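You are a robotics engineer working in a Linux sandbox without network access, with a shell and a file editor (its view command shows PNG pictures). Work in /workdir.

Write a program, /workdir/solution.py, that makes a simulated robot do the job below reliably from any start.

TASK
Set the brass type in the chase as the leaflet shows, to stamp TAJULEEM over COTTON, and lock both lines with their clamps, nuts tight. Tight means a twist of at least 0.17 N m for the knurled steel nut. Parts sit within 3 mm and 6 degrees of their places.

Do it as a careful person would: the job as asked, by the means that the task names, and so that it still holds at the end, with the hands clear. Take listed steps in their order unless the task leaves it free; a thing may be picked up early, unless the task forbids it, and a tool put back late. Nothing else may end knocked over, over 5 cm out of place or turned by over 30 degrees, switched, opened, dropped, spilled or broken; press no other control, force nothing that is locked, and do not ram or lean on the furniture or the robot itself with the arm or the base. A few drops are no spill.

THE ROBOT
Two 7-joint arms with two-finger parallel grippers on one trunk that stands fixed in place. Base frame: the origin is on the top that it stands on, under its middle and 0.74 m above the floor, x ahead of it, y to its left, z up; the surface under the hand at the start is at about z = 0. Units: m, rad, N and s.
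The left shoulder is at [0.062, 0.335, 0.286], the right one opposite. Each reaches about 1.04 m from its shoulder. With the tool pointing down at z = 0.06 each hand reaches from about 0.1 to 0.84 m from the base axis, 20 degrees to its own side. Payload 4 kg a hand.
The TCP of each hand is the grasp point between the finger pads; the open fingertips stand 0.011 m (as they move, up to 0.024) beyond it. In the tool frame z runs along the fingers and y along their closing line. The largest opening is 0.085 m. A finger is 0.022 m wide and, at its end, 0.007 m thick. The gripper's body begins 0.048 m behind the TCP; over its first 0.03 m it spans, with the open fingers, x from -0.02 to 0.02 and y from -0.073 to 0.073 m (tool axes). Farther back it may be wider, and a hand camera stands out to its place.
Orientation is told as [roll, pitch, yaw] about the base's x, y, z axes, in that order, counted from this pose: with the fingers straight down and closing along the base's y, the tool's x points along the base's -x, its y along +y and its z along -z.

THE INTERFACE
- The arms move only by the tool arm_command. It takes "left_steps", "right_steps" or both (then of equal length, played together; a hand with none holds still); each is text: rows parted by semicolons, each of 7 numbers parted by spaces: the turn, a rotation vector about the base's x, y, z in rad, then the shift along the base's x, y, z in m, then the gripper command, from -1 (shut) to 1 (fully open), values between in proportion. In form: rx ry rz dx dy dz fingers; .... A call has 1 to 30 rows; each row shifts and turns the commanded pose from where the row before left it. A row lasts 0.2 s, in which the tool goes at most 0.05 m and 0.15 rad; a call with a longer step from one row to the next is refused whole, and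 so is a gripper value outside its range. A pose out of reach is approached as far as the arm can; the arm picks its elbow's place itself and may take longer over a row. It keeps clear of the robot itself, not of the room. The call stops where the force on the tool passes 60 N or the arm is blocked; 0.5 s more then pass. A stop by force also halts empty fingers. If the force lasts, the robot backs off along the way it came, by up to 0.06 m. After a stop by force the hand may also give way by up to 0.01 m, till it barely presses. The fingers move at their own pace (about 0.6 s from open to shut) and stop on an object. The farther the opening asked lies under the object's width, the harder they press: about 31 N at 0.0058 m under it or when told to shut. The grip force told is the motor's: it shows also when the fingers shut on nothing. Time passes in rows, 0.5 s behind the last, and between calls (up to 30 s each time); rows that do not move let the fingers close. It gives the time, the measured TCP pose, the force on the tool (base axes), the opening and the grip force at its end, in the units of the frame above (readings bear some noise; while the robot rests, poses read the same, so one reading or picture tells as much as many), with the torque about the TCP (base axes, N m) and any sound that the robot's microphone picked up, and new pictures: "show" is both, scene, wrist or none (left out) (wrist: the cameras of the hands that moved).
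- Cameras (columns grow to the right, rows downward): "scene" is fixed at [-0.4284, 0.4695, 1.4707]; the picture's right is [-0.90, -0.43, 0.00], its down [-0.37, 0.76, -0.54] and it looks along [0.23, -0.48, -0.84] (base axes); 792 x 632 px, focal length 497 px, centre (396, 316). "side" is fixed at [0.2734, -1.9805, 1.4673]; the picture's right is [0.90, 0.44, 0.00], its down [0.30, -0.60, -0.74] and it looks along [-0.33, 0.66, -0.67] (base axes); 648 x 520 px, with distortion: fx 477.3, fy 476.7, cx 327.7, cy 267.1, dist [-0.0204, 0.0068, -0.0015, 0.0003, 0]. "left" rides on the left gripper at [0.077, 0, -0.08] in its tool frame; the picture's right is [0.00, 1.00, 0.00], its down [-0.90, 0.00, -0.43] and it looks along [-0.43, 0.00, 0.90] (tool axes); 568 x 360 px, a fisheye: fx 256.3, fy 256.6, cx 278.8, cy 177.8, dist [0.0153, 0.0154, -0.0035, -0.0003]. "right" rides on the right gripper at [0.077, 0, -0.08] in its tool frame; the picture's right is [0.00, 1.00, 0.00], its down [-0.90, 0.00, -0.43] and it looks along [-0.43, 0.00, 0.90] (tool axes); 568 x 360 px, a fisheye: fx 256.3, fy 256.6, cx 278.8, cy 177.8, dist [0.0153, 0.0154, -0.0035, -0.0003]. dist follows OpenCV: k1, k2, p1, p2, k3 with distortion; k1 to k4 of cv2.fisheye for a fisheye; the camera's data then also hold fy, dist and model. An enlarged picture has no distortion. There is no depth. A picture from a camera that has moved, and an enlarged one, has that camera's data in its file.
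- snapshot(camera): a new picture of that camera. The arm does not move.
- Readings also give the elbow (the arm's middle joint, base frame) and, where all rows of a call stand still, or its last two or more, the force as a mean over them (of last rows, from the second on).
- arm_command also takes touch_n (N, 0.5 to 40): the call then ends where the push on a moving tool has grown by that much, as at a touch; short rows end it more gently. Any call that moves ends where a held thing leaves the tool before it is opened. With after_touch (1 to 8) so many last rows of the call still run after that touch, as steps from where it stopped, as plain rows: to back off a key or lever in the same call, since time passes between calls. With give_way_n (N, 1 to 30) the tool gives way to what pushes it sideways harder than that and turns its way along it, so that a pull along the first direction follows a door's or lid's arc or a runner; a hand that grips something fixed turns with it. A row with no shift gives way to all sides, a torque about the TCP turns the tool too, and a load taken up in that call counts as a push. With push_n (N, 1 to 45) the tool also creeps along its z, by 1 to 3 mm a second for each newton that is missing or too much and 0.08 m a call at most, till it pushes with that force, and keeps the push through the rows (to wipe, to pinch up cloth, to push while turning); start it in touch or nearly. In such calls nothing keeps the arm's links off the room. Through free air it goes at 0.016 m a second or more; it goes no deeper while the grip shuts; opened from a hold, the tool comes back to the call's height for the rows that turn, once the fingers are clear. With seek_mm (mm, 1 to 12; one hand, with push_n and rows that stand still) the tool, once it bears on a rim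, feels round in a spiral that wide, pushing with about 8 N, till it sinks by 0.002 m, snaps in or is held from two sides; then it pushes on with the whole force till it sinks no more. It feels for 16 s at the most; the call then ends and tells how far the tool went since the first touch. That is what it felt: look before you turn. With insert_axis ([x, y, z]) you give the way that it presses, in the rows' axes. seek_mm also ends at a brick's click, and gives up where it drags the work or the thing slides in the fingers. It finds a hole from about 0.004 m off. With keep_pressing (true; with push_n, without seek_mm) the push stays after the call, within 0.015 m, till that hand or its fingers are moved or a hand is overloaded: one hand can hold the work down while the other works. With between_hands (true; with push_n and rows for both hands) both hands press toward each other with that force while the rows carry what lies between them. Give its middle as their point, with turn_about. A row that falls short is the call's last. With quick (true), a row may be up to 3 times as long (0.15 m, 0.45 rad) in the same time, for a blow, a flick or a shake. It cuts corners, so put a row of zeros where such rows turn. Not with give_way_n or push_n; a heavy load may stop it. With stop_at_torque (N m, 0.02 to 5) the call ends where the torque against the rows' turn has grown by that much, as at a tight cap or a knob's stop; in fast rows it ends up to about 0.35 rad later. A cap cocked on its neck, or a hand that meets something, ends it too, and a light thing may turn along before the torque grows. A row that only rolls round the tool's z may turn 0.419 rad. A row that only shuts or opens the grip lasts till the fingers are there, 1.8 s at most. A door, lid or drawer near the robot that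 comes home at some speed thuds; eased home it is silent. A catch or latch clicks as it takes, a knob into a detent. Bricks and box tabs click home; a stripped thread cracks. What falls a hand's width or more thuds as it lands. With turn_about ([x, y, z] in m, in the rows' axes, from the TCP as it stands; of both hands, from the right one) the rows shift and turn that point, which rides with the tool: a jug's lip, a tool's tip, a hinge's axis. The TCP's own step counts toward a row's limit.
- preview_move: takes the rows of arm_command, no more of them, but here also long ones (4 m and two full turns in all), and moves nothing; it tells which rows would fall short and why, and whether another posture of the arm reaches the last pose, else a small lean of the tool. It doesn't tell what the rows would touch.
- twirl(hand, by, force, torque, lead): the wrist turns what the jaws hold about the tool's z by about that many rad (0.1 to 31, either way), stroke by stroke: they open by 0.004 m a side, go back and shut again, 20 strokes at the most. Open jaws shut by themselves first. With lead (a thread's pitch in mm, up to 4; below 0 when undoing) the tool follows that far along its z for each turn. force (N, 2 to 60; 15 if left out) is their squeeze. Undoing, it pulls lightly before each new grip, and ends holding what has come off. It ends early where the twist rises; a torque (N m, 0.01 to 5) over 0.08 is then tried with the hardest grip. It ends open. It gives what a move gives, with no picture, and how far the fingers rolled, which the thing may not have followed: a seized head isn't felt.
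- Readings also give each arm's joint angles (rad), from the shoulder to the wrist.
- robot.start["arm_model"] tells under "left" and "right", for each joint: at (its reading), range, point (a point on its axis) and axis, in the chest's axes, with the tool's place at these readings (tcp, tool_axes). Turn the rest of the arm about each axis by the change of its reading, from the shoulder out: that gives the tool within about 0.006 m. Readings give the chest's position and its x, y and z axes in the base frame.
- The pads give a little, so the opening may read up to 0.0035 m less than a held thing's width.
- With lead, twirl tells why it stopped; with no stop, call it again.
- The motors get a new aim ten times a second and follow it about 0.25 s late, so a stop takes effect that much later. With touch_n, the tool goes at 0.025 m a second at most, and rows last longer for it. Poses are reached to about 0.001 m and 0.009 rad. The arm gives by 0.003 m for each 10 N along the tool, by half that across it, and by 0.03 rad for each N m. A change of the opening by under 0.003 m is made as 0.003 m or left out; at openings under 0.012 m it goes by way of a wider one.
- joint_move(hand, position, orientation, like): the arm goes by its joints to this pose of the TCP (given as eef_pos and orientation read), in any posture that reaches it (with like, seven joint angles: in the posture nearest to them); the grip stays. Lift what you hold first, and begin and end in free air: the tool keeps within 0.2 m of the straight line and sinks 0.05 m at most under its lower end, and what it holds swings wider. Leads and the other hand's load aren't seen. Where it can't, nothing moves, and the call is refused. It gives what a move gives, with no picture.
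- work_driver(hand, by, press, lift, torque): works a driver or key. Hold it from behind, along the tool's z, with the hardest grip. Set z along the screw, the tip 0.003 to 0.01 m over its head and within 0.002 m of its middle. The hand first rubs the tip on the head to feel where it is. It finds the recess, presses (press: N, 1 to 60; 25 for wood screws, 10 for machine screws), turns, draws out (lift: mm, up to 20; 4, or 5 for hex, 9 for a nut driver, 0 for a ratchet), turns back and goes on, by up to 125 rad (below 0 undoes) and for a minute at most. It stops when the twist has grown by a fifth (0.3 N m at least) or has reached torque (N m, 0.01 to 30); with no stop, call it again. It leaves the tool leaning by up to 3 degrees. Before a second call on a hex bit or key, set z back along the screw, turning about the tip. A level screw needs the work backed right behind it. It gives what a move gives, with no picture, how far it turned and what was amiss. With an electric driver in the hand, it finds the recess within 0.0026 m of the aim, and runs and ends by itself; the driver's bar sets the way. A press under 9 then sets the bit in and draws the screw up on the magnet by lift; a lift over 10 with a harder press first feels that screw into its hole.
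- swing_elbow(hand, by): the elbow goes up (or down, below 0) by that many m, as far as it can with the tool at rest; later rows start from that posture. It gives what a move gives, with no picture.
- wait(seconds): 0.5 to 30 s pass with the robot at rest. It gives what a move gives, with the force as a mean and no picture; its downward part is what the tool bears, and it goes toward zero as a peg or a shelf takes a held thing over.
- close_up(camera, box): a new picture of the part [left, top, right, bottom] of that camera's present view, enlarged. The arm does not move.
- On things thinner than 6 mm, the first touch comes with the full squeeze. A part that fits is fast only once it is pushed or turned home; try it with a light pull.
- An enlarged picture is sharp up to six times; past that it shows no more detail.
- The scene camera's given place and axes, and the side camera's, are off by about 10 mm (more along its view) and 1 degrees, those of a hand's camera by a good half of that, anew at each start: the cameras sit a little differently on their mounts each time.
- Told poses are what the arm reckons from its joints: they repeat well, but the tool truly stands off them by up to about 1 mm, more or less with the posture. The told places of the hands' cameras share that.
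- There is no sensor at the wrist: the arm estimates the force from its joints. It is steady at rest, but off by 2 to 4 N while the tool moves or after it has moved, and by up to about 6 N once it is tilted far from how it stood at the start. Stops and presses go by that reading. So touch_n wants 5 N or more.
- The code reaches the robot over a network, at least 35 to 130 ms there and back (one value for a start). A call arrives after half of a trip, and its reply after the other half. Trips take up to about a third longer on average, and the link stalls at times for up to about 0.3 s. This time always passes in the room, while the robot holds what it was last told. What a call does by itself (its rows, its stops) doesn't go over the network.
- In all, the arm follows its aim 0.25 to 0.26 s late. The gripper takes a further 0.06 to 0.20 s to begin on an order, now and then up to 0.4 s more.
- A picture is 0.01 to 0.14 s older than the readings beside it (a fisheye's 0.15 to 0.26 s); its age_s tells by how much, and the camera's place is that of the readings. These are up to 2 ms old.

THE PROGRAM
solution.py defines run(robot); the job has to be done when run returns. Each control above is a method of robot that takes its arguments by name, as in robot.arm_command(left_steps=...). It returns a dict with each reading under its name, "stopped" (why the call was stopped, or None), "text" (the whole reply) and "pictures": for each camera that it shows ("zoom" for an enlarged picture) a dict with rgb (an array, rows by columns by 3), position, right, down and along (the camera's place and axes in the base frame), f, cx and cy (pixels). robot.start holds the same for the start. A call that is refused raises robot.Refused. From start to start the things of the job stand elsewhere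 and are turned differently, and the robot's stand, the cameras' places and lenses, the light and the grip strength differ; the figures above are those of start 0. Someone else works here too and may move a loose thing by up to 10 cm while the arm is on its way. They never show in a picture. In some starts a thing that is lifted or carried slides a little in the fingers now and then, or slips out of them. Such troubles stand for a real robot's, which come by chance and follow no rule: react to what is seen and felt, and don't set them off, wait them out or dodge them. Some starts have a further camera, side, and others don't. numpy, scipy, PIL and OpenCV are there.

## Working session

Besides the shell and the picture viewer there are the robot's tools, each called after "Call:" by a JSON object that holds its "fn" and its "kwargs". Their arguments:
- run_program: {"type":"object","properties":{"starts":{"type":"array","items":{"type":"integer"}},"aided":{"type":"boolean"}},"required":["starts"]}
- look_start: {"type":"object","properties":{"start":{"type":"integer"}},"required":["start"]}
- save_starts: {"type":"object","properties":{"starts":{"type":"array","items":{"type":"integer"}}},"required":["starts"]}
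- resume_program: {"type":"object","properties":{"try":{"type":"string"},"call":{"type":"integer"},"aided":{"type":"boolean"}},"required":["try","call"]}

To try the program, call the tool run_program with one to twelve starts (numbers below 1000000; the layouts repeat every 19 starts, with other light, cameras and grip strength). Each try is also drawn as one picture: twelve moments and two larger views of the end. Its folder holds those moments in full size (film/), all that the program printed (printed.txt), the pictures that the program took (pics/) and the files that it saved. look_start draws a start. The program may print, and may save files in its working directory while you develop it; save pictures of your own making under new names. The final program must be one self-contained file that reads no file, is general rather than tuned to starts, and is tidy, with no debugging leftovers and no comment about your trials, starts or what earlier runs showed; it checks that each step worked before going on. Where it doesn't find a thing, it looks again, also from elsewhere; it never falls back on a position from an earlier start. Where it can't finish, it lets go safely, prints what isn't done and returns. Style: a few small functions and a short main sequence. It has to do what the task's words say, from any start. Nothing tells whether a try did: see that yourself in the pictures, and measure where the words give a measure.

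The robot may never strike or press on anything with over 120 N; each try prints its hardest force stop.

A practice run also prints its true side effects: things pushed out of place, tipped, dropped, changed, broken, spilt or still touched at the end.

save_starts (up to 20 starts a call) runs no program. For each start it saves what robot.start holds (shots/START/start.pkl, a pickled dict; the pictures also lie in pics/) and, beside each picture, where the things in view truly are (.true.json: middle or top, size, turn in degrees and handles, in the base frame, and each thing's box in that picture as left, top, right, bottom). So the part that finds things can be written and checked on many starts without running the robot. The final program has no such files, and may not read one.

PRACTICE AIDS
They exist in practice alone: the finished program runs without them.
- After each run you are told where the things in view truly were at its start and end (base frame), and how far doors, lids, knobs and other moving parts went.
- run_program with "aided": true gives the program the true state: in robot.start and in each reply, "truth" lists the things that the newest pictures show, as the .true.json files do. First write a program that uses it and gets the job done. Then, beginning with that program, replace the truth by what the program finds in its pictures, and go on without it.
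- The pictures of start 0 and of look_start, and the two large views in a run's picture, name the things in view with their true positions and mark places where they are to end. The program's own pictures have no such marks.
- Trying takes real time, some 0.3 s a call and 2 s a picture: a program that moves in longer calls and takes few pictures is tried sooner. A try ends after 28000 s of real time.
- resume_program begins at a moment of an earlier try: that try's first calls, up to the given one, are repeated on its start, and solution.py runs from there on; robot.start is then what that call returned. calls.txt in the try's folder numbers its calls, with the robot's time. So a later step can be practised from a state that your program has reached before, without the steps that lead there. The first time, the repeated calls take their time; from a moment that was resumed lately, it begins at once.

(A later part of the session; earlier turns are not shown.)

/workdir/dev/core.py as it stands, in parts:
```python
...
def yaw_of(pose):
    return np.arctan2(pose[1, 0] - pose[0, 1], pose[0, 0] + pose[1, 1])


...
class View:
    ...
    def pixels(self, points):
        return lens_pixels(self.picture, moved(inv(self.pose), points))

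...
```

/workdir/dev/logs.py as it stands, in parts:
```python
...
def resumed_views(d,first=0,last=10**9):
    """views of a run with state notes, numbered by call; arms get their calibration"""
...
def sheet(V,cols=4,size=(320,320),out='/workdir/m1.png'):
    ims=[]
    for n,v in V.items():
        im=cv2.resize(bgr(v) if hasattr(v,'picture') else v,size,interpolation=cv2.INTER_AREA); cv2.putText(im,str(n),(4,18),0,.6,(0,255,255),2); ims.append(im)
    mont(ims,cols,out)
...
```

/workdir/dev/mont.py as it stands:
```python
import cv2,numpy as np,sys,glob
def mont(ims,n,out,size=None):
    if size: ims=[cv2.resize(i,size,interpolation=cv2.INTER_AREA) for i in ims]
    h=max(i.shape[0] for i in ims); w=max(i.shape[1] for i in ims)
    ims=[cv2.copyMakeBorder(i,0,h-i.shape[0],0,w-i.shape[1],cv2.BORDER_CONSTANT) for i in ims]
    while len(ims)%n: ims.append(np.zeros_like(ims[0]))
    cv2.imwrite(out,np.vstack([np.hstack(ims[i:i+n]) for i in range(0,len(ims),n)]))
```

View /workdir/runs/033_start4/film.png

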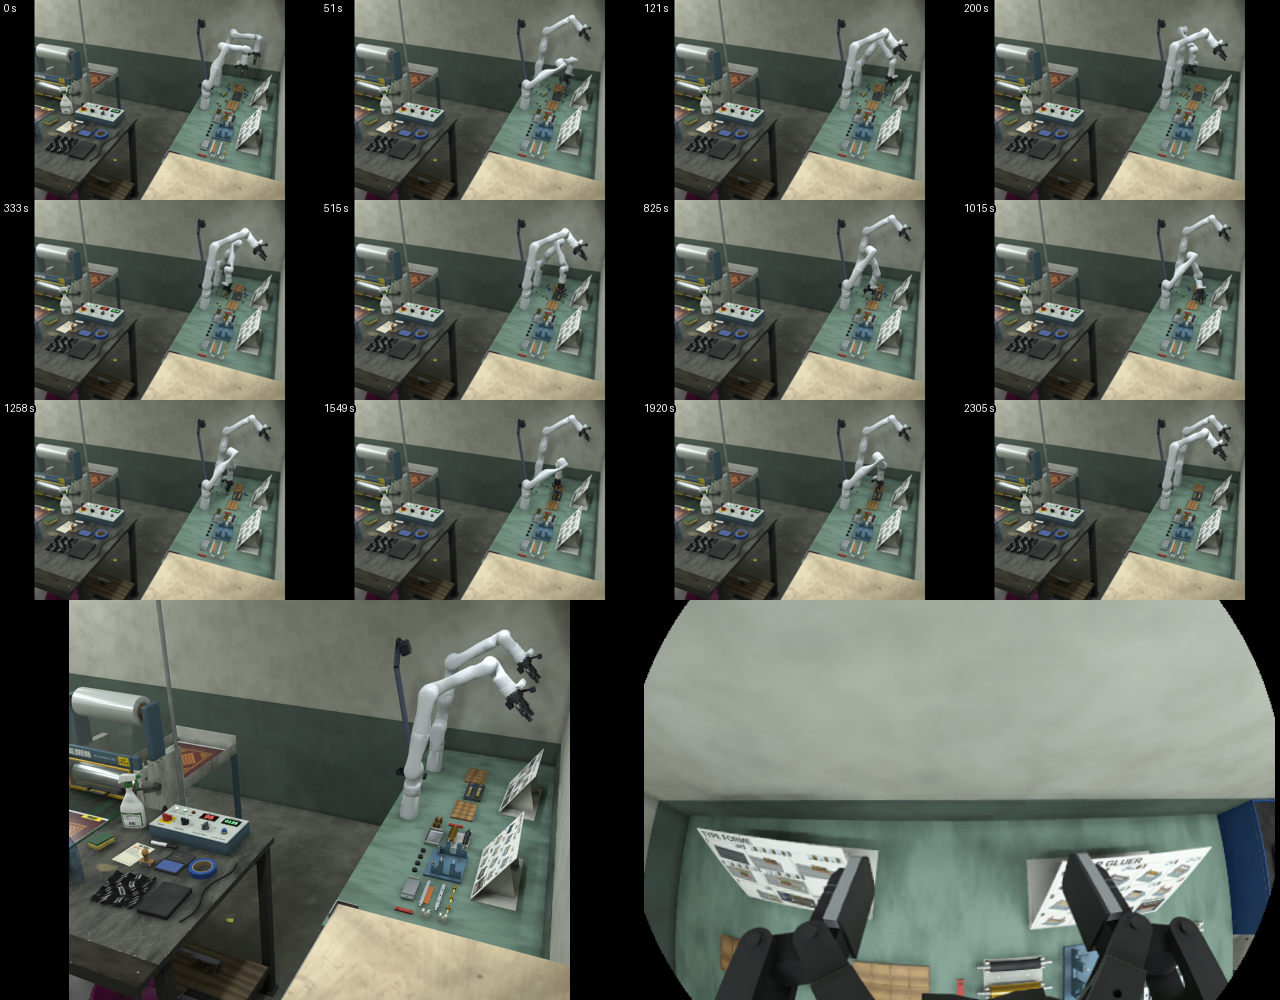

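```bash
cd /workdir; awk '/^== 19 /,0' runs/033_start4/printed.txt | cut -c1-190 | head -60; cat > dev/ends.py <<'E'
# last close pictures of the chase, for some runs
import sys,glob,json; sys.path.insert(0,'/workdir/dev')
import cv2,numpy as np
from mont import mont
ims=[]
for run in sys.argv[1:]:
    fs=sorted(glob.glob(f'/workdir/runs/{run}/pics/*.png'),key=lambda f:int(f.split('/')[-1].split('_')[0]))
    big=[f for f in fs[-12:] if 'zoom' in f]
    f=big[-2]; im=cv2.resize(cv2.imread(f),(480,400),interpolation=cv2.INTER_AREA); cv2.putText(im,run,(4,18),0,.6,(0,255,255),2); ims.append(im)
mont(ims,2 if len(ims)<=4 else 3,'/workdir/m1.png')
E
ls runs/033_start4/pics | tail -5; ls runs/033_start4/pics | wc -l; python3 dev/ends.py 033_start1 033_start3 033_start4 033_start7
```

```text
== 19 nut call 1245 cpu 214
examined nut [0.101 0.103 0.009] 0.97 -> ('nut', np.float64(0.83))
take right 0.57 seen 0.82 [-0.7 -0.8 -0.4]
gripped 23.7 23.4 [ 0.     -0.0002 -0.0002]
Trying again: the fingers are empty
located nut (np.float64(0.29), array([-74.1,  26. ,  23.4]), array([-0.03, -0.  , -1.  ]))
sits spacer 0.93 [-0.2 -0.5 -0.3] [-0.   0.4  0.2]
sits C 0.85 [-0.5  0.2  0.2] [0.6 1.5 0.2]
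sits O 0.84 [-0.2  0.1  0.4] [0.7 0.3 0.1]
sits T 0.86 [-0.2  0.1  0.3] [ 0.3  0.1 -0.8]
sits T 0.85 [-0.5 -0.5  0.2] [-0.4  0.6 -0.2]
sits O 0.85 [-0.3 -0.2  0.4] [ 0.  -0.9 -0.4]
sits N 0.85 [-0.7  0.3  0.3] [ 0.6 -0.4 -0.3]
sits spacer 0.84 [-0.4 -0.3 -0. ] [-0.7 -1.8  0.3]
sits clamp 0.85 [-0.7 -0.   0.7] [ 0.9 -0.6  0.1]
examined nut [0.114 0.108 0.009] 0.96 -> ('nut', np.float64(0.77))
take right 0.57 seen 0.82 [ 0.5 -0.3 -0.4]
gripped 23.7 23.4 [ 0.0002 -0.0002 -0.0002]
aim 0.75 [-0.6 -0.2 -0.5] [ 0.  -0.8  0. ] chase 0.22 [0.4 0.6 0.7] [-0.02 -0.    0.01]
Trying again: the nut could not be made out over the chase
located nut (np.float64(0.29), array([-74.3,  26. ,  32.5]), array([ 0.01,  0.04, -1.  ]))
sits spacer 0.94 [-0.4 -0.4 -0.1] [0.4 0.4 0.3]
sits C 0.85 [-0.6  0.1  0.3] [0.7 1.4 0. ]
sits O 0.84 [-0.3  0.   0.4] [0.6 0.2 0.3]
sits T 0.86 [-0.3  0.1  0.3] [ 0.5  0.  -1. ]
sits T 0.84 [-0.4 -0.4  0.3] [ 0.4 -0.1 -0. ]
sits O 0.83 [-0.3  0.1  0.4] [ 0.5 -0.7  0.2]
sits N 0.85 [-0.8  0.3  0.3] [ 0.8  0.1 -0.6]
sits spacer 0.84 [-0.3 -0.2 -0. ] [-0.6 -1.8  0.3]
sits clamp 0.79 [-0.7  0.1  0.8] [ 1.5 -0.4 -0.1]
examined nut [0.114 0.109 0.006] 1.0 -> ('nut', np.float64(0.83))
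take right 0.64 seen 0.84 [ 0.6  0.3 -0.4]
gripped 23.9 23.4 [0.0001 0.0005 0.0002]
aim 0.67 [ 0.2 -0.5  0.2] [ 0.  -0.5  0. ] chase 0.62 [0.3 1.3 0.5] [-0.03  0.   -0.11]
  stud [-0.2 -0.   6.6] [0.7 0.8 3. ]
  twists 0.02 [ 0.18  0.29  0.03  0.11  0.08  0.07  0.07  0.11 -0.04  0.08] [39. 39. 39. 39. 39. 39. 39. 39. 39. 39.]
  twists -0.01 [ 0.05  0.12  0.15  0.18  0.08  0.11  0.08  0.04 -0.    0.06] [28. 28. 28. 28. 28. 28. 28. 28. 28. 28.]
  twists 0.04 [ 0.07  0.07  0.15  0.11  0.04 -0.04  0.07 -0.01 -0.    0.02] [28. 28. 28. 28. 28. 28. 28. 28. 28. 28.]
  twists 0.12 [-0.18  0.05  0.07  0.01 -0.1   0.06  0.18 -0.05 -0.01 -0.05] [39. 39. 39. 39. 39. 39. 39. 39. 39. 39.]
  twists -0.14 [0.32 0.18 0.23 0.22 0.2  0.26 0.32 0.34 0.2  0.32] [28. 28. 28. 28. 28. 28. 28. 28. 28. 28.]
  twists 0.0 [-0.03  0.    0.05  0.12 -0.01  0.13  0.07 -0.05 -0.03 -0.01] [39. 39. 39. 39. 39. 39. 39. 39. 39. 39.]
  twists -0.17 [ 0.01  0.1   0.15 -0.01 -0.04  0.11  0.18  0.16  0.27  0.3 ] [28. 28. 28. 28. 28. 28. 28. 28. 28. 28.]
  twists -0.06 [0.16 0.09 0.18 0.05 0.11 0.22 0.22 0.07 0.23 0.15] [28. 28. 28. 28. 28. 28. 28. 28. 28. 28.]
  twists 0.03 [0.3  0.3  0.22 0.19 0.2  0.01 0.27 0.33 0.25 0.37] [37. 39. 39. 37. 37. 32. 28. 32. 37. 37.]
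  twists -0.1 [0.23 0.33 0.64 0.39 0.25 0.26 0.27 0.25 0.04 0.21] [32. 28. 32. 37. 37. 39. 39. 39. 37. 32.]
sits nut 0.73 [-0.3  0.3 -0. ] [ 0.4 -0.4 -0. ]
== 20 call 1519
sits T 0.79 [ 0.3 -0.4  0.2] [ 0.3 -0.9  0.3]
sits A 0.85 [-0.3 -0.4  0.2] [0.1 0.1 0.5]
sits J 0.81 [-0.4 -0.3  0.2] [ 0.1  0.1 -0.4]
sits U 0.8 [-0.1 -0.2  0.2] [ 0.1 -0.3 -1.4]
sits L 0.82 [-0.5 -0.8  0.3] [-0.9  0.8 -0.2]
sits spacer 0.76 [-0.1 -0.5 -0.1] [-0.  -0.2 -0.8]
sits C 0.87 [-0.2 -0.   0.6] [-0.   0.4 -0.9]
sits O 0.8 [-0.3  0.3  0.6] [ 0.5  0.2 -0. ]
sits E 0.76 [-0.9  0.1  0.2] [1.1 0.2 1.1]
sits E 0.82 [-0.6  0.2  0.4] [ 0.9 -0.8 -0.2]
sits M 0.81 [-0.8  0.1  0.6] [ 0.1 -0.4 -0.5]
sits T 0.82 [0.7 1.  0.2] [ 1.8 -3.  -0.4]
sits T 0.75 [0.3 0.7 0.1] [ 0.5 -2.2  0.6]
992_zoom.png
996_zoom.json
996_zoom.png
998_zoom.json
998_zoom.png
778
```

View /workdir/m1.png

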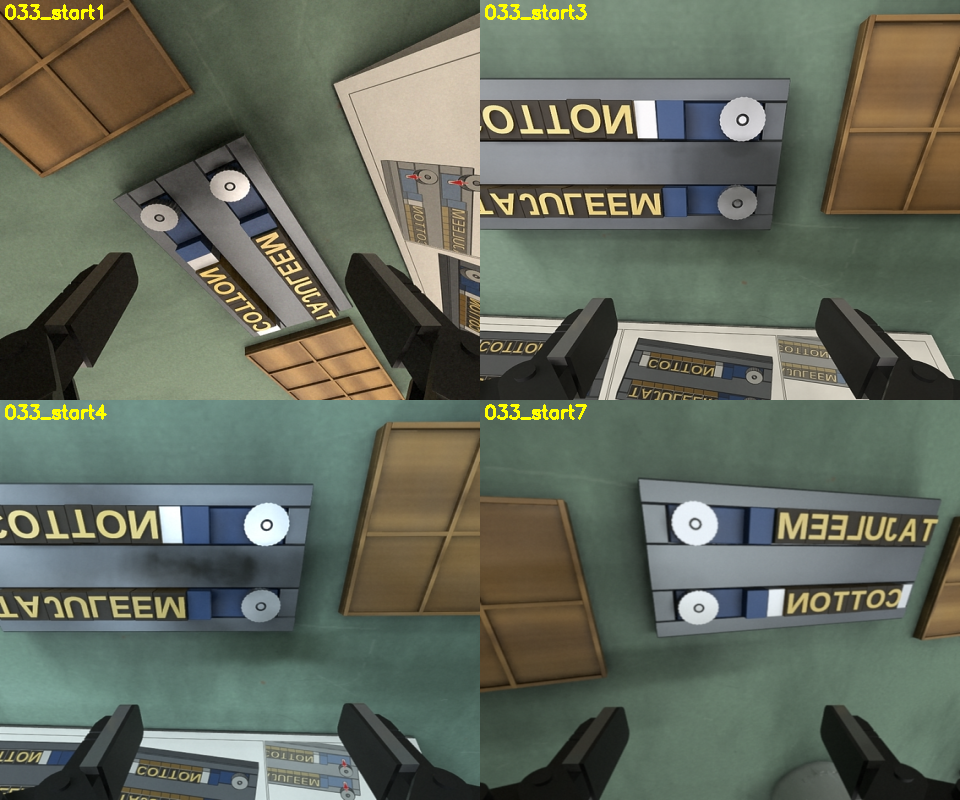

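Call:
{"fn": "run_program", "kwargs": {"starts": [19,21,23,24,25,27]}}

```text
start 19: the program ran to its end; ended at 1591 s after 1083 calls; force stops 0; side effects: none; picture: runs/034_start19/film.png
truly, at the start (base frame, m): brass t letter middle [0.486, -0.287, 0.012], turned 31.0 degrees; brass a letter middle [0.216, -0.11, 0.012], turned 3.0 degrees; brass j letter middle [0.438, 0.14, 0.012], turned -19.0 degrees; brass u letter middle [0.09, -0.182, 0.012], turned 1.0 degrees; brass l letter middle [0.258, 0.139, 0.012], turned -167.0 degrees; brass e letter middle [0.229, -0.245, 0.012], turned 138.0 degrees; brass e letter middle [0.361, -0.28, 0.012], turned 5.0 degrees; brass m letter middle [0.124, 0.091, 0.012], turned -178.0 degrees; blue wedge clamp middle [0.432, 0.259, 0.01], turned 167.0 degrees; blank spacer middle [0.124, 0.174, 0.01], turned 108.0 degrees; brass c letter middle [0.386, 0.39, 0.022], turned 68.0 degrees; brass o letter middle [0.513, -0.132, 0.012], turned -97.0 degrees; brass t letter middle [0.321, 0.251, 0.02], turned -97.0 degrees; brass t letter middle [0.164, -0.266, 0.012], turned 108.0 degrees; brass o letter middle [0.19, 0.126, 0.012], turned 13.0 degrees; brass n letter middle [0.483, -0.089, 0.012], turned -134.0 degrees
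truly, at the end (base frame, m): brass t letter middle [0.329, 0.058, 0.02], turned -90.0 degrees; brass a letter middle [0.381, 0.016, 0.02], turned -90.0 degrees; brass j letter middle [0.381, 0.029, 0.02], turned -90.0 degrees; brass u letter middle [0.381, 0.043, 0.02], turned -90.0 degrees; brass l letter middle [0.381, 0.057, 0.02], turned -90.0 degrees; brass e letter middle [0.381, 0.083, 0.02], turned -90.0 degrees; brass e letter middle [0.382, 0.07, 0.02], turned -90.0 degrees; brass m letter middle [0.381, 0.099, 0.02], turned -90.0 degrees; blue wedge clamp middle [0.33, 0.138, 0.018], turned -90.0 degrees; blank spacer middle [0.329, -0.001, 0.018], turned 90.0 degrees; brass c letter middle [0.329, 0.012, 0.02], turned -90.0 degrees; brass o letter middle [0.33, 0.073, 0.02], turned 90.0 degrees; brass t letter middle [0.381, 0.0, 0.02], turned -90.0 degrees; brass t letter middle [0.329, 0.044, 0.02], turned -90.0 degrees; brass o letter middle [0.329, 0.028, 0.02], turned 90.0 degrees; brass n letter middle [0.329, 0.09, 0.02], turned 90.0 degrees

start 21: the program ran to its end; ended at 1717 s after 1166 calls; force stops 0; side effects: none; picture: runs/034_start21/film.png
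truly, at the start (base frame, m): brass t letter middle [0.207, -0.195, 0.012], turned -105.0 degrees; brass a letter middle [0.234, -0.091, 0.012], turned -72.0 degrees; brass j letter middle [0.266, 0.024, 0.012], turned -152.0 degrees; brass u letter middle [0.442, -0.275, 0.012], turned 156.0 degrees; brass l letter middle [0.173, 0.164, 0.012], turned 35.0 degrees; brass e letter middle [0.454, 0.011, 0.012], turned 76.0 degrees; brass e letter middle [0.196, 0.046, 0.012], turned 165.0 degrees; brass m letter middle [0.254, 0.218, 0.012], turned 4.0 degrees; blue wedge clamp middle [0.13, 0.244, 0.01], turned -16.0 degrees; blank spacer middle [0.44, 0.185, 0.01], turned -45.0 degrees; brass c letter middle [0.402, 0.503, 0.012], turned -153.0 degrees; brass o letter middle [0.316, -0.195, 0.02], turned 49.0 degrees; brass t letter middle [0.365, 0.385, 0.02], turned 34.0 degrees; brass t letter middle [0.341, -0.145, 0.022], turned 95.0 degrees; brass o letter middle [0.209, 0.004, 0.012], turned 148.0 degrees; brass n letter middle [0.444, -0.044, 0.012], turned 72.0 degrees
truly, at the end (base frame, m): brass t letter middle [0.381, 0.001, 0.02], turned -90.0 degrees; brass a letter middle [0.381, 0.017, 0.02], turned -90.0 degrees; brass j letter middle [0.381, 0.031, 0.02], turned -90.0 degrees; brass u letter middle [0.381, 0.044, 0.02], turned -90.0 degrees; brass l letter middle [0.381, 0.058, 0.02], turned -90.0 degrees; brass e letter middle [0.381, 0.084, 0.02], turned -90.0 degrees; brass e letter middle [0.381, 0.071, 0.02], turned -90.0 degrees; brass m letter middle [0.381, 0.1, 0.02], turned -90.0 degrees; blue wedge clamp middle [0.33, 0.139, 0.018], turned -91.0 degrees; blank spacer middle [0.329, 0.105, 0.018], turned -90.0 degrees; brass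 c letter middle [0.329, 0.013, 0.02], turned -90.0 degrees; brass o letter middle [0.33, 0.075, 0.02], turned 90.0 degrees; brass t letter middle [0.33, 0.059, 0.02], turned -90.0 degrees; brass t letter middle [0.329, 0.045, 0.02], turned -90.0 degrees; brass o letter middle [0.329, 0.029, 0.02], turned 90.0 degrees; brass n letter middle [0.33, 0.091, 0.02], turned -90.0 degrees

start 23: the program ran to its end; ended at 3835 s after 2280 calls; force stops 0; side effects: none; picture: runs/034_start23/film.png
truly, at the start (base frame, m): brass t letter middle [0.253, -0.091, 0.007], turned 108.0 degrees; brass a letter middle [0.161, 0.062, 0.012], turned -15.0 degrees; brass j letter middle [0.301, 0.357, 0.02], turned -168.0 degrees; brass u letter middle [0.218, 0.071, 0.012], turned -31.0 degrees; brass l letter middle [0.228, 0.134, 0.012], turned -167.0 degrees; brass e letter middle [0.174, -0.187, 0.012], turned 102.0 degrees; brass e letter middle [0.214, -0.231, 0.012], turned -18.0 degrees; brass m letter middle [0.206, 0.382, 0.012], turned -144.0 degrees; blue wedge clamp middle [0.45, 0.173, 0.01], turned 145.0 degrees; blank spacer middle [0.345, 0.297, 0.018], turned -1.0 degrees; brass c letter middle [0.426, 0.299, 0.011], turned -82.0 degrees; brass o letter middle [0.378, -0.304, 0.012], turned -36.0 degrees; brass t letter middle [0.463, 0.242, 0.012], turned -77.0 degrees; brass t letter middle [0.439, -0.04, 0.012], turned 23.0 degrees; brass o letter middle [0.447, 0.106, 0.012], turned -71.0 degrees; brass n letter middle [0.203, 0.024, 0.012], turned -66.0 degrees
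truly, at the end (base frame, m): brass t letter middle [0.329, 0.06, 0.02], turned -90.0 degrees; brass a letter middle [0.381, 0.017, 0.02], turned -90.0 degrees; brass j letter middle [0.381, 0.031, 0.02], turned -90.0 degrees; brass u letter middle [0.382, 0.045, 0.02], turned -90.0 degrees; brass l letter middle [0.381, 0.059, 0.02], turned -90.0 degrees; brass e letter middle [0.382, 0.085, 0.02], turned -90.0 degrees; brass e letter middle [0.382, 0.071, 0.02], turned -90.0 degrees; brass m letter middle [0.382, 0.101, 0.02], turned -90.0 degrees; blue wedge clamp middle [0.382, 0.139, 0.018], turned -91.0 degrees; blank spacer middle [0.33, 0.105, 0.018], turned -90.0 degrees; brass c letter middle [0.329, 0.014, 0.02], turned -90.0 degrees; brass o letter middle [0.329, 0.03, 0.02], turned 90.0 degrees; brass t letter middle [0.329, 0.046, 0.02], turned -90.0 degrees; brass t letter middle [0.381, 0.002, 0.02], turned -90.0 degrees; brass o letter middle [0.329, 0.075, 0.02], turned -90.0 degrees; brass n letter middle [0.329, 0.092, 0.02], turned -90.0 degrees

start 24: the program ran to its end; ended at 1542 s after 1095 calls; force stops 0; side effects: none; picture: runs/034_start24/film.png
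truly, at the start (base frame, m): brass t letter middle [0.44, -0.092, 0.012], turned 98.0 degrees; brass a letter middle [0.438, 0.052, 0.012], turned -56.0 degrees; brass j letter middle [0.22, 0.266, 0.012], turned -105.0 degrees; brass u letter middle [0.264, 0.104, 0.012], turned 9.0 degrees; brass l letter middle [0.439, 0.287, 0.012], turned 40.0 degrees; brass e letter middle [0.238, -0.292, 0.012], turned 165.0 degrees; brass e letter middle [0.244, -0.109, 0.012], turned 24.0 degrees; brass m letter middle [0.306, 0.289, 0.02], turned 176.0 degrees; blue wedge clamp middle [0.446, 0.206, 0.01], turned 72.0 degrees; blank spacer middle [0.265, 0.022, 0.01], turned -72.0 degrees; brass c letter middle [0.254, 0.144, 0.012], turned -128.0 degrees; brass o letter middle [0.184, -0.092, 0.012], turned 23.0 degrees; brass t letter middle [0.152, 0.268, 0.012], turned 63.0 degrees; brass t letter middle [0.13, 0.018, 0.012], turned 68.0 degrees; brass o letter middle [0.226, 0.191, 0.012], turned 29.0 degrees; brass n letter middle [0.197, 0.125, 0.012], turned -92.0 degrees
truly, at the end (base frame, m): brass t letter middle [0.329, 0.059, 0.02], turned -90.0 degrees; brass a letter middle [0.381, 0.017, 0.02], turned -90.0 degrees; brass j letter middle [0.381, 0.031, 0.02], turned -90.0 degrees; brass u letter middle [0.381, 0.044, 0.02], turned -90.0 degrees; brass l letter middle [0.381, 0.058, 0.02], turned -90.0 degrees; brass e letter middle [0.382, 0.084, 0.02], turned -90.0 degrees; brass e letter middle [0.381, 0.071, 0.02], turned -90.0 degrees; brass m letter middle [0.382, 0.101, 0.02], turned -90.0 degrees; blue wedge clamp middle [0.382, 0.139, 0.018], turned -90.0 degrees; blank spacer middle [0.329, 0.001, 0.018], turned -90.0 degrees; brass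 c letter middle [0.329, 0.014, 0.02], turned -90.0 degrees; brass o letter middle [0.329, 0.075, 0.02], turned 90.0 degrees; brass t letter middle [0.329, 0.045, 0.02], turned -90.0 degrees; brass t letter middle [0.381, 0.002, 0.02], turned -90.0 degrees; brass o letter middle [0.329, 0.03, 0.02], turned 90.0 degrees; brass n letter middle [0.329, 0.091, 0.02], turned -90.0 degrees

start 25: the program ran to its end; ended at 1664 s after 1137 calls; force stops 0; side effects: none; picture: runs/034_start25/film.png
truly, at the start (base frame, m): brass t letter middle [0.132, -0.118, 0.012], turned -3.0 degrees; brass a letter middle [0.16, 0.074, 0.012], turned -30.0 degrees; brass j letter middle [0.268, 0.172, 0.012], turned -131.0 degrees; brass u letter middle [0.237, 0.11, 0.012], turned -28.0 degrees; brass l letter middle [0.216, 0.229, 0.012], turned 139.0 degrees; brass e letter middle [0.459, 0.031, 0.012], turned -132.0 degrees; brass e letter middle [0.174, -0.072, 0.012], turned -77.0 degrees; brass m letter middle [0.215, 0.381, 0.012], turned -5.0 degrees; blue wedge clamp middle [0.159, 0.313, 0.01], turned -116.0 degrees; blank spacer middle [0.442, 0.432, 0.01], turned -54.0 degrees; brass c letter middle [0.465, 0.36, 0.012], turned -48.0 degrees; brass o letter middle [0.341, -0.086, 0.022], turned 118.0 degrees; brass t letter middle [0.283, 0.499, 0.012], turned 108.0 degrees; brass t letter middle [0.224, -0.208, 0.012], turned 69.0 degrees; brass o letter middle [0.247, 0.408, 0.009], turned 171.0 degrees; brass n letter middle [0.459, -0.331, 0.012], turned 36.0 degrees
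truly, at the end (base frame, m): brass t letter middle [0.329, 0.045, 0.02], turned -90.0 degrees; brass a letter middle [0.381, 0.017, 0.02], turned -90.0 degrees; brass j letter middle [0.381, 0.031, 0.02], turned -90.0 degrees; brass u letter middle [0.381, 0.044, 0.02], turned -90.0 degrees; brass l letter middle [0.381, 0.058, 0.02], turned -90.0 degrees; brass e letter middle [0.381, 0.071, 0.02], turned -90.0 degrees; brass e letter middle [0.381, 0.084, 0.02], turned -90.0 degrees; brass m letter middle [0.381, 0.101, 0.02], turned -90.0 degrees; blue wedge clamp middle [0.329, 0.139, 0.018], turned -90.0 degrees; blank spacer middle [0.329, 0.105, 0.018], turned -90.0 degrees; brass c letter middle [0.329, 0.013, 0.02], turned -90.0 degrees; brass o letter middle [0.328, 0.029, 0.02], turned -90.0 degrees; brass t letter middle [0.381, 0.001, 0.02], turned -90.0 degrees; brass t letter middle [0.329, 0.059, 0.02], turned -90.0 degrees; brass o letter middle [0.329, 0.074, 0.02], turned 90.0 degrees; brass n letter middle [0.329, 0.091, 0.02], turned 90.0 degrees

start 27: the program ran to its end; ended at 2489 s after 1594 calls; force stops 0; side effects: none; picture: runs/034_start27/film.png
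truly, at the start (base frame, m): brass t letter middle [0.24, -0.25, 0.012], turned 15.0 degrees; brass a letter middle [0.273, -0.096, 0.012], turned 54.0 degrees; brass j letter middle [0.438, -0.034, 0.012], turned 96.0 degrees; brass u letter middle [0.437, -0.35, 0.012], turned 166.0 degrees; brass l letter middle [0.431, 0.107, 0.012], turned -130.0 degrees; brass e letter middle [0.455, -0.483, 0.012], turned 118.0 degrees; brass e letter middle [0.229, -0.48, 0.012], turned -23.0 degrees; brass m letter middle [0.15, 0.087, 0.012], turned 150.0 degrees; blue wedge clamp middle [0.111, 0.004, 0.01], turned -114.0 degrees; blank spacer middle [0.436, -0.2, 0.01], turned -169.0 degrees; brass c letter middle [0.539, 0.243, 0.012], turned -96.0 degrees; brass o letter middle [0.435, -0.265, 0.012], turned -123.0 degrees; brass t letter middle [0.322, 0.31, 0.012], turned 119.0 degrees; brass t letter middle [0.122, -0.208, 0.012], turned -149.0 degrees; brass o letter middle [0.441, -0.129, 0.012], turned 125.0 degrees; brass n letter middle [0.163, -0.368, 0.012], turned -99.0 degrees
truly, at the end (base frame, m): brass t letter middle [0.329, -0.156, 0.02], turned -90.0 degrees; brass a letter middle [0.381, -0.184, 0.02], turned -90.0 degrees; brass j letter middle [0.381, -0.17, 0.02], turned -90.0 degrees; brass u letter middle [0.381, -0.157, 0.02], turned -90.0 degrees; brass l letter middle [0.381, -0.143, 0.02], turned -90.0 degrees; brass e letter middle [0.381, -0.117, 0.02], turned -90.0 degrees; brass e letter middle [0.381, -0.13, 0.02], turned -90.0 degrees; brass m letter middle [0.381, -0.1, 0.02], turned -90.0 degrees; blue wedge clamp middle [0.381, -0.062, 0.018], turned -90.0 degrees; blank spacer middle [0.329, -0.096, 0.018], turned -90.0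 degrees; brass c letter middle [0.329, -0.188, 0.02], turned -90.0 degrees; brass o letter middle [0.329, -0.172, 0.02], turned -90.0 degrees; brass t letter middle [0.381, -0.199, 0.02], turned -90.0 degrees; brass t letter middle [0.329, -0.142, 0.02], turned -90.0 degrees; brass o letter middle [0.329, -0.126, 0.02], turned 90.0 degrees; brass n letter middle [0.329, -0.11, 0.02], turned 90.0 degrees
```

```bash
cd /workdir; python3 dev/story.py 034_start19 034_start21 034_start23 034_start24 034_start25 034_start27 | grep -v -E '^[0-9]+[A-Za-z]+@[0-9]+: [A-Za-z]+ [LR][0-9.]+ $'; python3 dev/ends.py 034_start19 034_start21 034_start23 034_start24 034_start25 034_start27
```

```text
## 034_start19 lcal0.58 rcal0.582 
6E@224: E L0.9 !E has slid too far in fingers; loc0.33 E L1.0 
9C@352: C shift L1.3 C L0.9 
11T@434: T shift L1.1 T L0.9 
16clamp@609: clamp shift L2.8 clamp L1.4 
20call@: Both lines are locked.
## 034_start21 lcal0.514 rcal0.575 
3U@132: U R1.4 !fingers are empty; loc0.3 U R0.8 
6E@246: E shift R0.8 E R0.8 
11T@409: T L1.0 !T did not go in; loc0.37 [0.26 @-61,-47,24] T>0 T R0.9 
14N@560: N L1.2 !N has slid too far in fingers; loc0.34 N L1.2 
16clamp@664: clamp shift L1.5 clamp L1.6 
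20call@: Both lines are locked.
## 034_start23 lcal0.592 rcal0.571 
1A@76: A L1.2 !fingers are empty; loc0.34 A L1.2 
2J@132: J shift L1.6 J L1.0 
7M@298: M shift R1.3 M R0.6 
8spacer@349: spacer shift L2.4 spacer shift L2.3 spacer L1.4 
9C@425: block>C shift L3.0 C L0.9 
12T@545: block>0 block>0 block>0 block>T shift L2.1 T shift L1.9 T>0 block>O block>0 block>0 block>0 block>0 N O block>0 block>0 block block>0 block>0 shift-NONE !there is no way to take hold of block; loc0.38 [0.26 @-64,-48,33] block>0 N O block>0 block>0 block>0 block>0 block>0 block block>N shiftT-NONE !there is no way to take hold of block; loc0.36 [0.27 @-61,-49,36] block>0 block>0 N O block>0 block>0 block>0 block>N block>0 block shift-NONE !there is no way to take hold of block; loc0.38 [0.25 @-71,-49,36] block>0 N O block>0 block>0 block>0 block block>0 block>N shiftT-NONE !there is no way to take hold of block; loc0.36 [0.27 @-8,-47,24] block>0 N O block>0 block>0 block>N block>0 block>0 block shift-NONE !there is no way to take hold of block; loc0.35 block>0 block>0 block>0 N O block>0 block>0 block>0 block>0 block>N block>0 N O block>0 block>0 block>0 block>T shift L2.6 !fingers are empty; loc0.34 block>0 block>0 N O block>0 block>0 block>0 block>0 block>0 block>0 block>N block shift-NONE !there is no way to take hold of block; loc0.35 [0.38 @53,-47,34] shift L1.6 !T is no longer where it was; loc0.34 block>T shift R2.2 T R0.8 
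18nut@1765: nut R0.6 !fingers are empty; loc0.38 [0.2 @61,-50,29] nut R0.8 !fingers are empty; loc0.39 [0.21 @36,-49,24] nut R0.5 
20call@: Both lines are locked.
## 034_start24 lcal0.607 rcal0.614 
0T@32: T shift R1.1 !T is no longer where it was; loc0.32 T shift R1.3 T R0.8 
6E@270: E shift L1.2 E L1.0 
7M@320: M shift L1.7 M L0.7 
18nut@667: nut shift R1.5 nut R0.5 
20call@: Both lines are locked.
## 034_start25 lcal0.511 rcal0.545 
7M@253: M shift R1.2 M R0.7 
13O@452: block>O shift R2.4 O shift R3.2 O R0.8 
15spacer@581: spacer L1.2 !spacer is no longer where it was; loc0.3 spacer L1.3 
17clamp@680: clamp shift R1.5 clamp R1.5 
20call@: Both lines are locked.
## 034_start27 lcal0.559 rcal0.539 
2J@113: J shift R1.5 J R1.1 
3U@164: U shift R3.8 U R0.9 
5E@245: E R0.9 !fingers are empty; loc0.34 E shift R2.0 E R1.1 
6E@323: block>E shift R3.7 E R0.7 
10O@465: O shift L1.6 O L0.8 
13O@572: O shift L1.4 O L0.8 
14N@621: N shift R2.8 !fingers are empty; loc0.29 block>0 block>N shift L3.1 N L0.7 
16clamp@767: clamp shift L2.4 clamp L1.5 
19nut@1041: nut shift-NONE !there is no way to take hold of nut; loc0.32 nut shift-NONE !there is no way to take hold of nut; loc0.34 nut shift-NONE !there is no way to take hold of nut; loc0.34 nut shift-NONE !there is no way to take hold of nut; loc0.33 nut shift-NONE !there is no way to take hold of nut; loc0.32 nut shift-NONE !there is no way to take hold of nut; loc0.35 [0.27 @68,-46,22] nut shift-NONE !there is no way to take hold of nut; loc0.34 nut shift-NONE !there is no way to take hold of nut; loc0.35 [0.25 @-15,-48,27] nut shift-NONE !there is no way to take hold of nut; loc0.33 nut shift-NONE !there is no way to take hold of nut; loc0.33 nut shift-NONE !there is no way to take hold of nut; loc0.34 nut shift-NONE !there is no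 way to take hold of nut; loc0.32 nut shift-NONE !there is no way to take hold of nut; loc0.3 nut shift-NONE !there is no way to take hold of nut; loc0.28 nut shift-NONE !there is no way to take hold of nut; loc0.32 Stopped, as the nut could not be set. Not done: nut
```

View /workdir/m1.png

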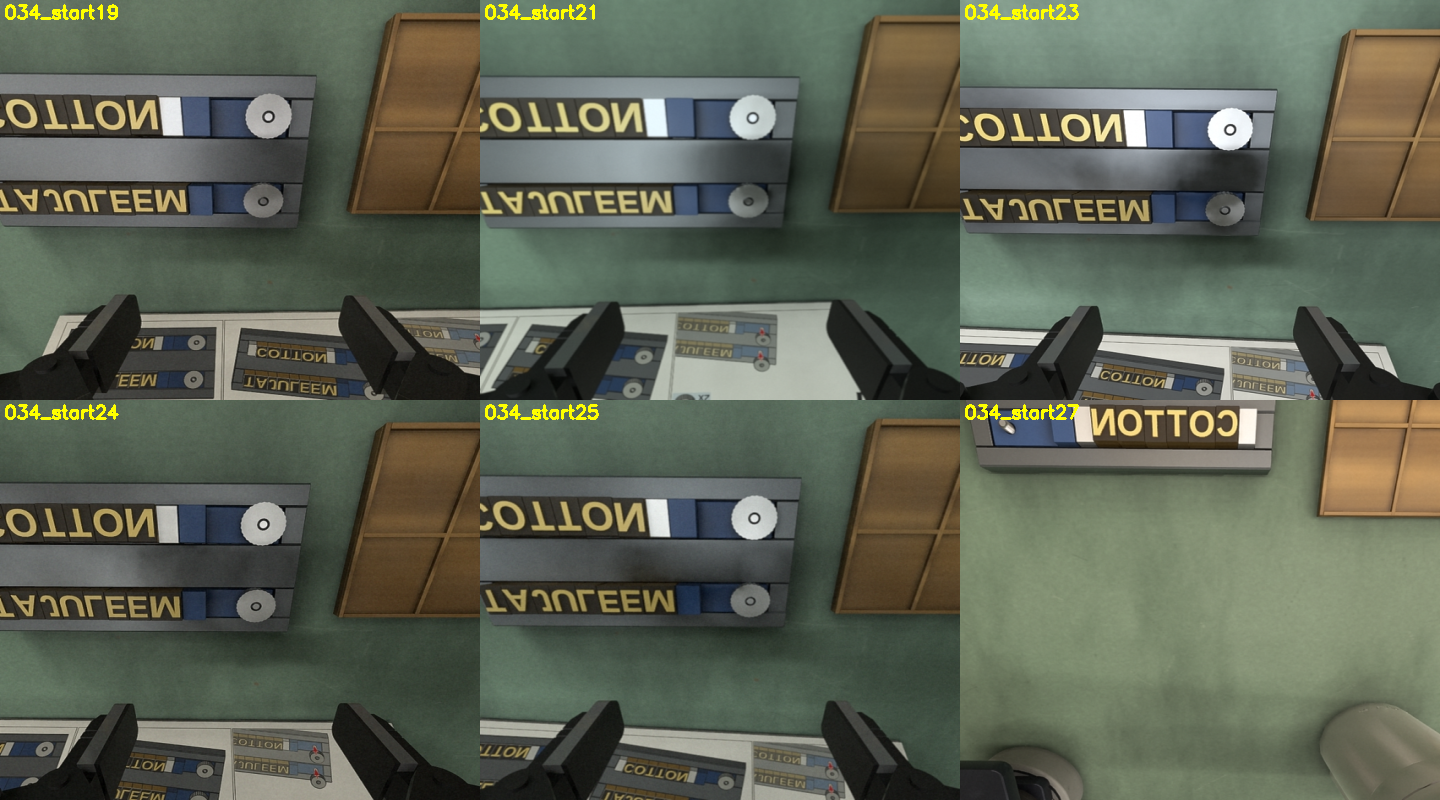

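```bash
cd /workdir; awk '/^== 19 /,0' runs/034_start27/printed.txt | grep -v '^sits' | cut -c1-190 | head -12; awk '/^== 12 /,/^== 13 /' runs/034_start23/printed.txt | grep -v '^sits' | cut -c1-150 | sed 's/np.float64//g' | head -64; cat > /tmp/a.py <<'E'
import sys; sys.path.insert(0,'/workdir/dev')
from logs import *
room,V=resumed_views('runs/034_start27',1041,1056)
print([p[:3,3].round(3) for p in (room.middle,room.leaflet,room.chase)], np.degrees(yaw_of(room.leaflet)))
sheet(V,3,(440,300))
E
python3 /tmp/a.py
```

```text
== 19 nut call 1041 cpu 165
examined nut [ 0.404 -0.416  0.009] 0.93 -> ('nut', np.float64(0.84))
shift False None
Trying again: there is no way to take hold of the nut
located nut (np.float64(0.32), array([-43.8, -49. ,  24.9]), array([-0.96, -0.27, -0.12]))
examined nut [ 0.406 -0.417  0.009] 0.87 -> ('nut', np.float64(0.84))
shift False None
Trying again: there is no way to take hold of the nut
located nut (np.float64(0.34), array([ 62.2, -48.6,  22.1]), array([-0.77, -0.63, -0.12]))
examined nut [ 0.406 -0.417  0.009] 0.86 -> ('nut', np.float64(0.84))
shift False None
Trying again: there is no way to take hold of the nut
== 12 T call 545 cpu 114
examined block [0.459 0.256 0.014] 0.79 -> None
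examined block [0.425 0.312 0.014] 0.78 -> None
examined block [ 0.239 -0.341  0.014] 0.78 -> None
examined block [ 0.254 -0.092  0.01 ] 0.78 -> ('T', (0.81))
shift False [0.451 0.031 0.008]
take left 2.07 seen 0.78 [0.2 0.1 0.3]
gripped 20.9 20.8 [-0.0006  0.0004 -0.0002]
examined T [0.442 0.026 0.008] 1.0 -> ('T', (0.75))
shift False [ 0.251 -0.049  0.008]
take left 1.93 seen 0.76 [ 0.1  0.1 -0.2]
gripped 23.3 21.8 [-0.     -0.0002 -0.0002]
examined T [ 0.242 -0.054  0.008] 1.0 -> None
examined block [0.43  0.101 0.014] 0.78 -> ('O', (0.85))
examined block [ 0.564 -0.023  0.014] 0.71 -> None
examined block [ 0.216 -0.388  0.014] 0.71 -> None
examined block [ 0.246 -0.393  0.014] 0.69 -> None
examined block [ 0.561 -0.057  0.014] 0.65 -> None
examined N [0.203 0.023 0.015] 0.96 -> ('N', (0.94))
examined O [0.448 0.106 0.015] 0.94 -> ('O', (0.84))
examined block [ 0.212 -0.325  0.014] 0.83 -> None
examined block [ 0.237 -0.34   0.014] 0.73 -> None
examined block [ 0.216 -0.387  0.014] 0.7 -> ('block', (0.72))
examined block [ 0.244 -0.393  0.014] 0.7 -> None
examined block [ 0.309 -0.432  0.014] 0.68 -> None
shift 0 None
Trying again: there is no way to take hold of the block
located T ((0.38), array([-64.6, -47.8,  34.8]), array([-0.1 , -0.92, -0.38]))
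  close 0.26 [-64.4 -48.3  33.4] [0.02 0.95 0.31]
examined block [ 0.217 -0.395  0.011] 0.72 -> None
examined N [0.203 0.023 0.015] 0.96 -> ('N', (0.94))
examined O [0.447 0.106 0.015] 0.93 -> ('O', (0.85))
examined block [ 0.212 -0.325  0.014] 0.83 -> None
examined block [ 0.238 -0.34   0.014] 0.77 -> None
examined block [ 0.218 -0.34   0.01 ] 0.73 -> None
examined block [ 0.245 -0.392  0.014] 0.71 -> None
examined block [ 0.31  -0.431  0.014] 0.68 -> None
examined block [ 0.217 -0.387  0.014] 0.68 -> ('block', (0.67))
examined block [0.221 0.016 0.014] 0.66 -> ('N', (0.86))
shift 1 None
Trying again: there is no way to take hold of the block
located T ((0.36), array([-61.6, -48.4,  36.5]), array([-0.12, -0.92, -0.38]))
  close 0.27 [-61.4 -48.7  36.1] [0.   0.93 0.36]
examined block [ 0.219 -0.395  0.01 ] 0.75 -> None
examined block [ 0.218 -0.34   0.01 ] 0.72 -> None
examined N [0.203 0.023 0.015] 0.96 -> ('N', (0.94))
examined O [0.447 0.106 0.015] 0.94 -> ('O', (0.84))
examined block [ 0.211 -0.325  0.014] 0.83 -> None
examined block [ 0.238 -0.34   0.014] 0.76 -> None
examined block [ 0.245 -0.393  0.014] 0.71 -> None
examined block [0.22  0.017 0.014] 0.7 -> ('N', (0.88))
examined block [ 0.309 -0.431  0.014] 0.69 -> None
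examined block [ 0.216 -0.387  0.014] 0.67 -> ('block', (0.72))
shift 0 None
Trying again: there is no way to take hold of the block
located T ((0.38), array([-70.5, -48. ,  36.3]), array([ 0.1 , -0.45, -0.89]))
  close 0.25 [-70.6 -48.6  36. ] [0.   0.91 0.42]
examined block [ 0.217 -0.395  0.011] 0.72 -> None
examined N [0.203 0.023 0.015] 0.96 -> ('N', (0.94))
examined O [0.448 0.106 0.015] 0.94 -> ('O', (0.84))
examined block [ 0.212 -0.325  0.014] 0.83 -> None
examined block [ 0.238 -0.34   0.014] 0.77 -> None
examined block [ 0.245 -0.393  0.014] 0.72 -> None
examined block [ 0.217 -0.387  0.014] 0.69 -> ('block', (0.71))
[array([ 0.354, -0.106,  0.001]), array([ 0.479, -0.141,  0.021]), array([ 0.354, -0.118,  0.001])] -90.00000000000003
```

View /workdir/m1.png

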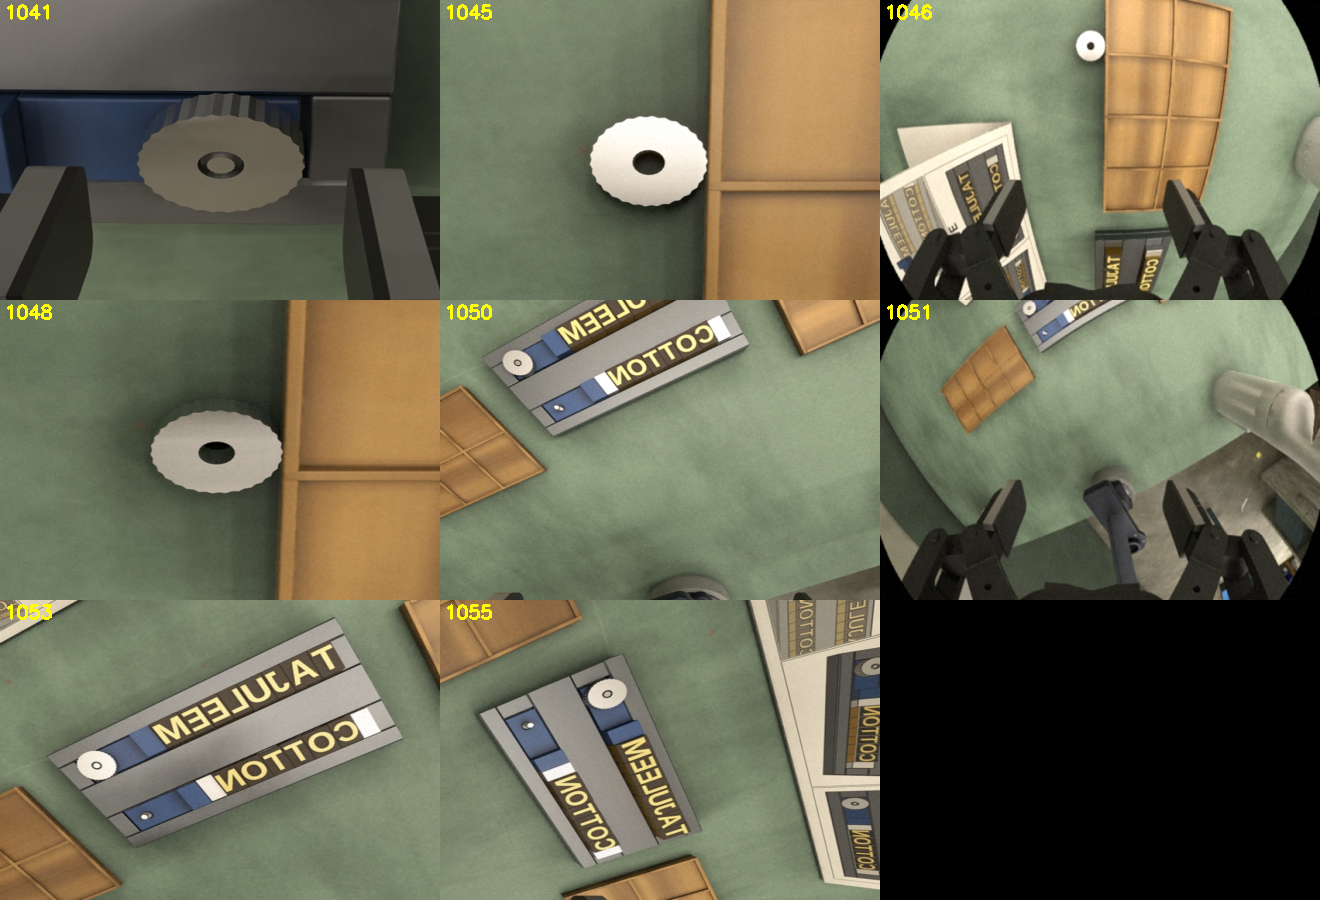

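```bash
cd /workdir; cat > /tmp/a.py <<'E'
import sys; sys.path.insert(0,'/workdir/dev')
from logs import *
room,V=resumed_views('runs/034_start23',545,700)
target=np.array([0.242,-0.054,0.008]); S={}
for n,v in V.items():
    px=v.pixels(target); h,w=v.image.shape[:2]
    if 0<px[0]<w and 0<px[1]<h and v.picture.get('model')!='fisheye' and n>600: S[n]=v
print(list(S))
sheet(dict(list(S.items())[:8]),4,(340,340))
E
python3 /tmp/a.py
```

```text
[604, 620, 623, 625, 654, 656, 660]
```

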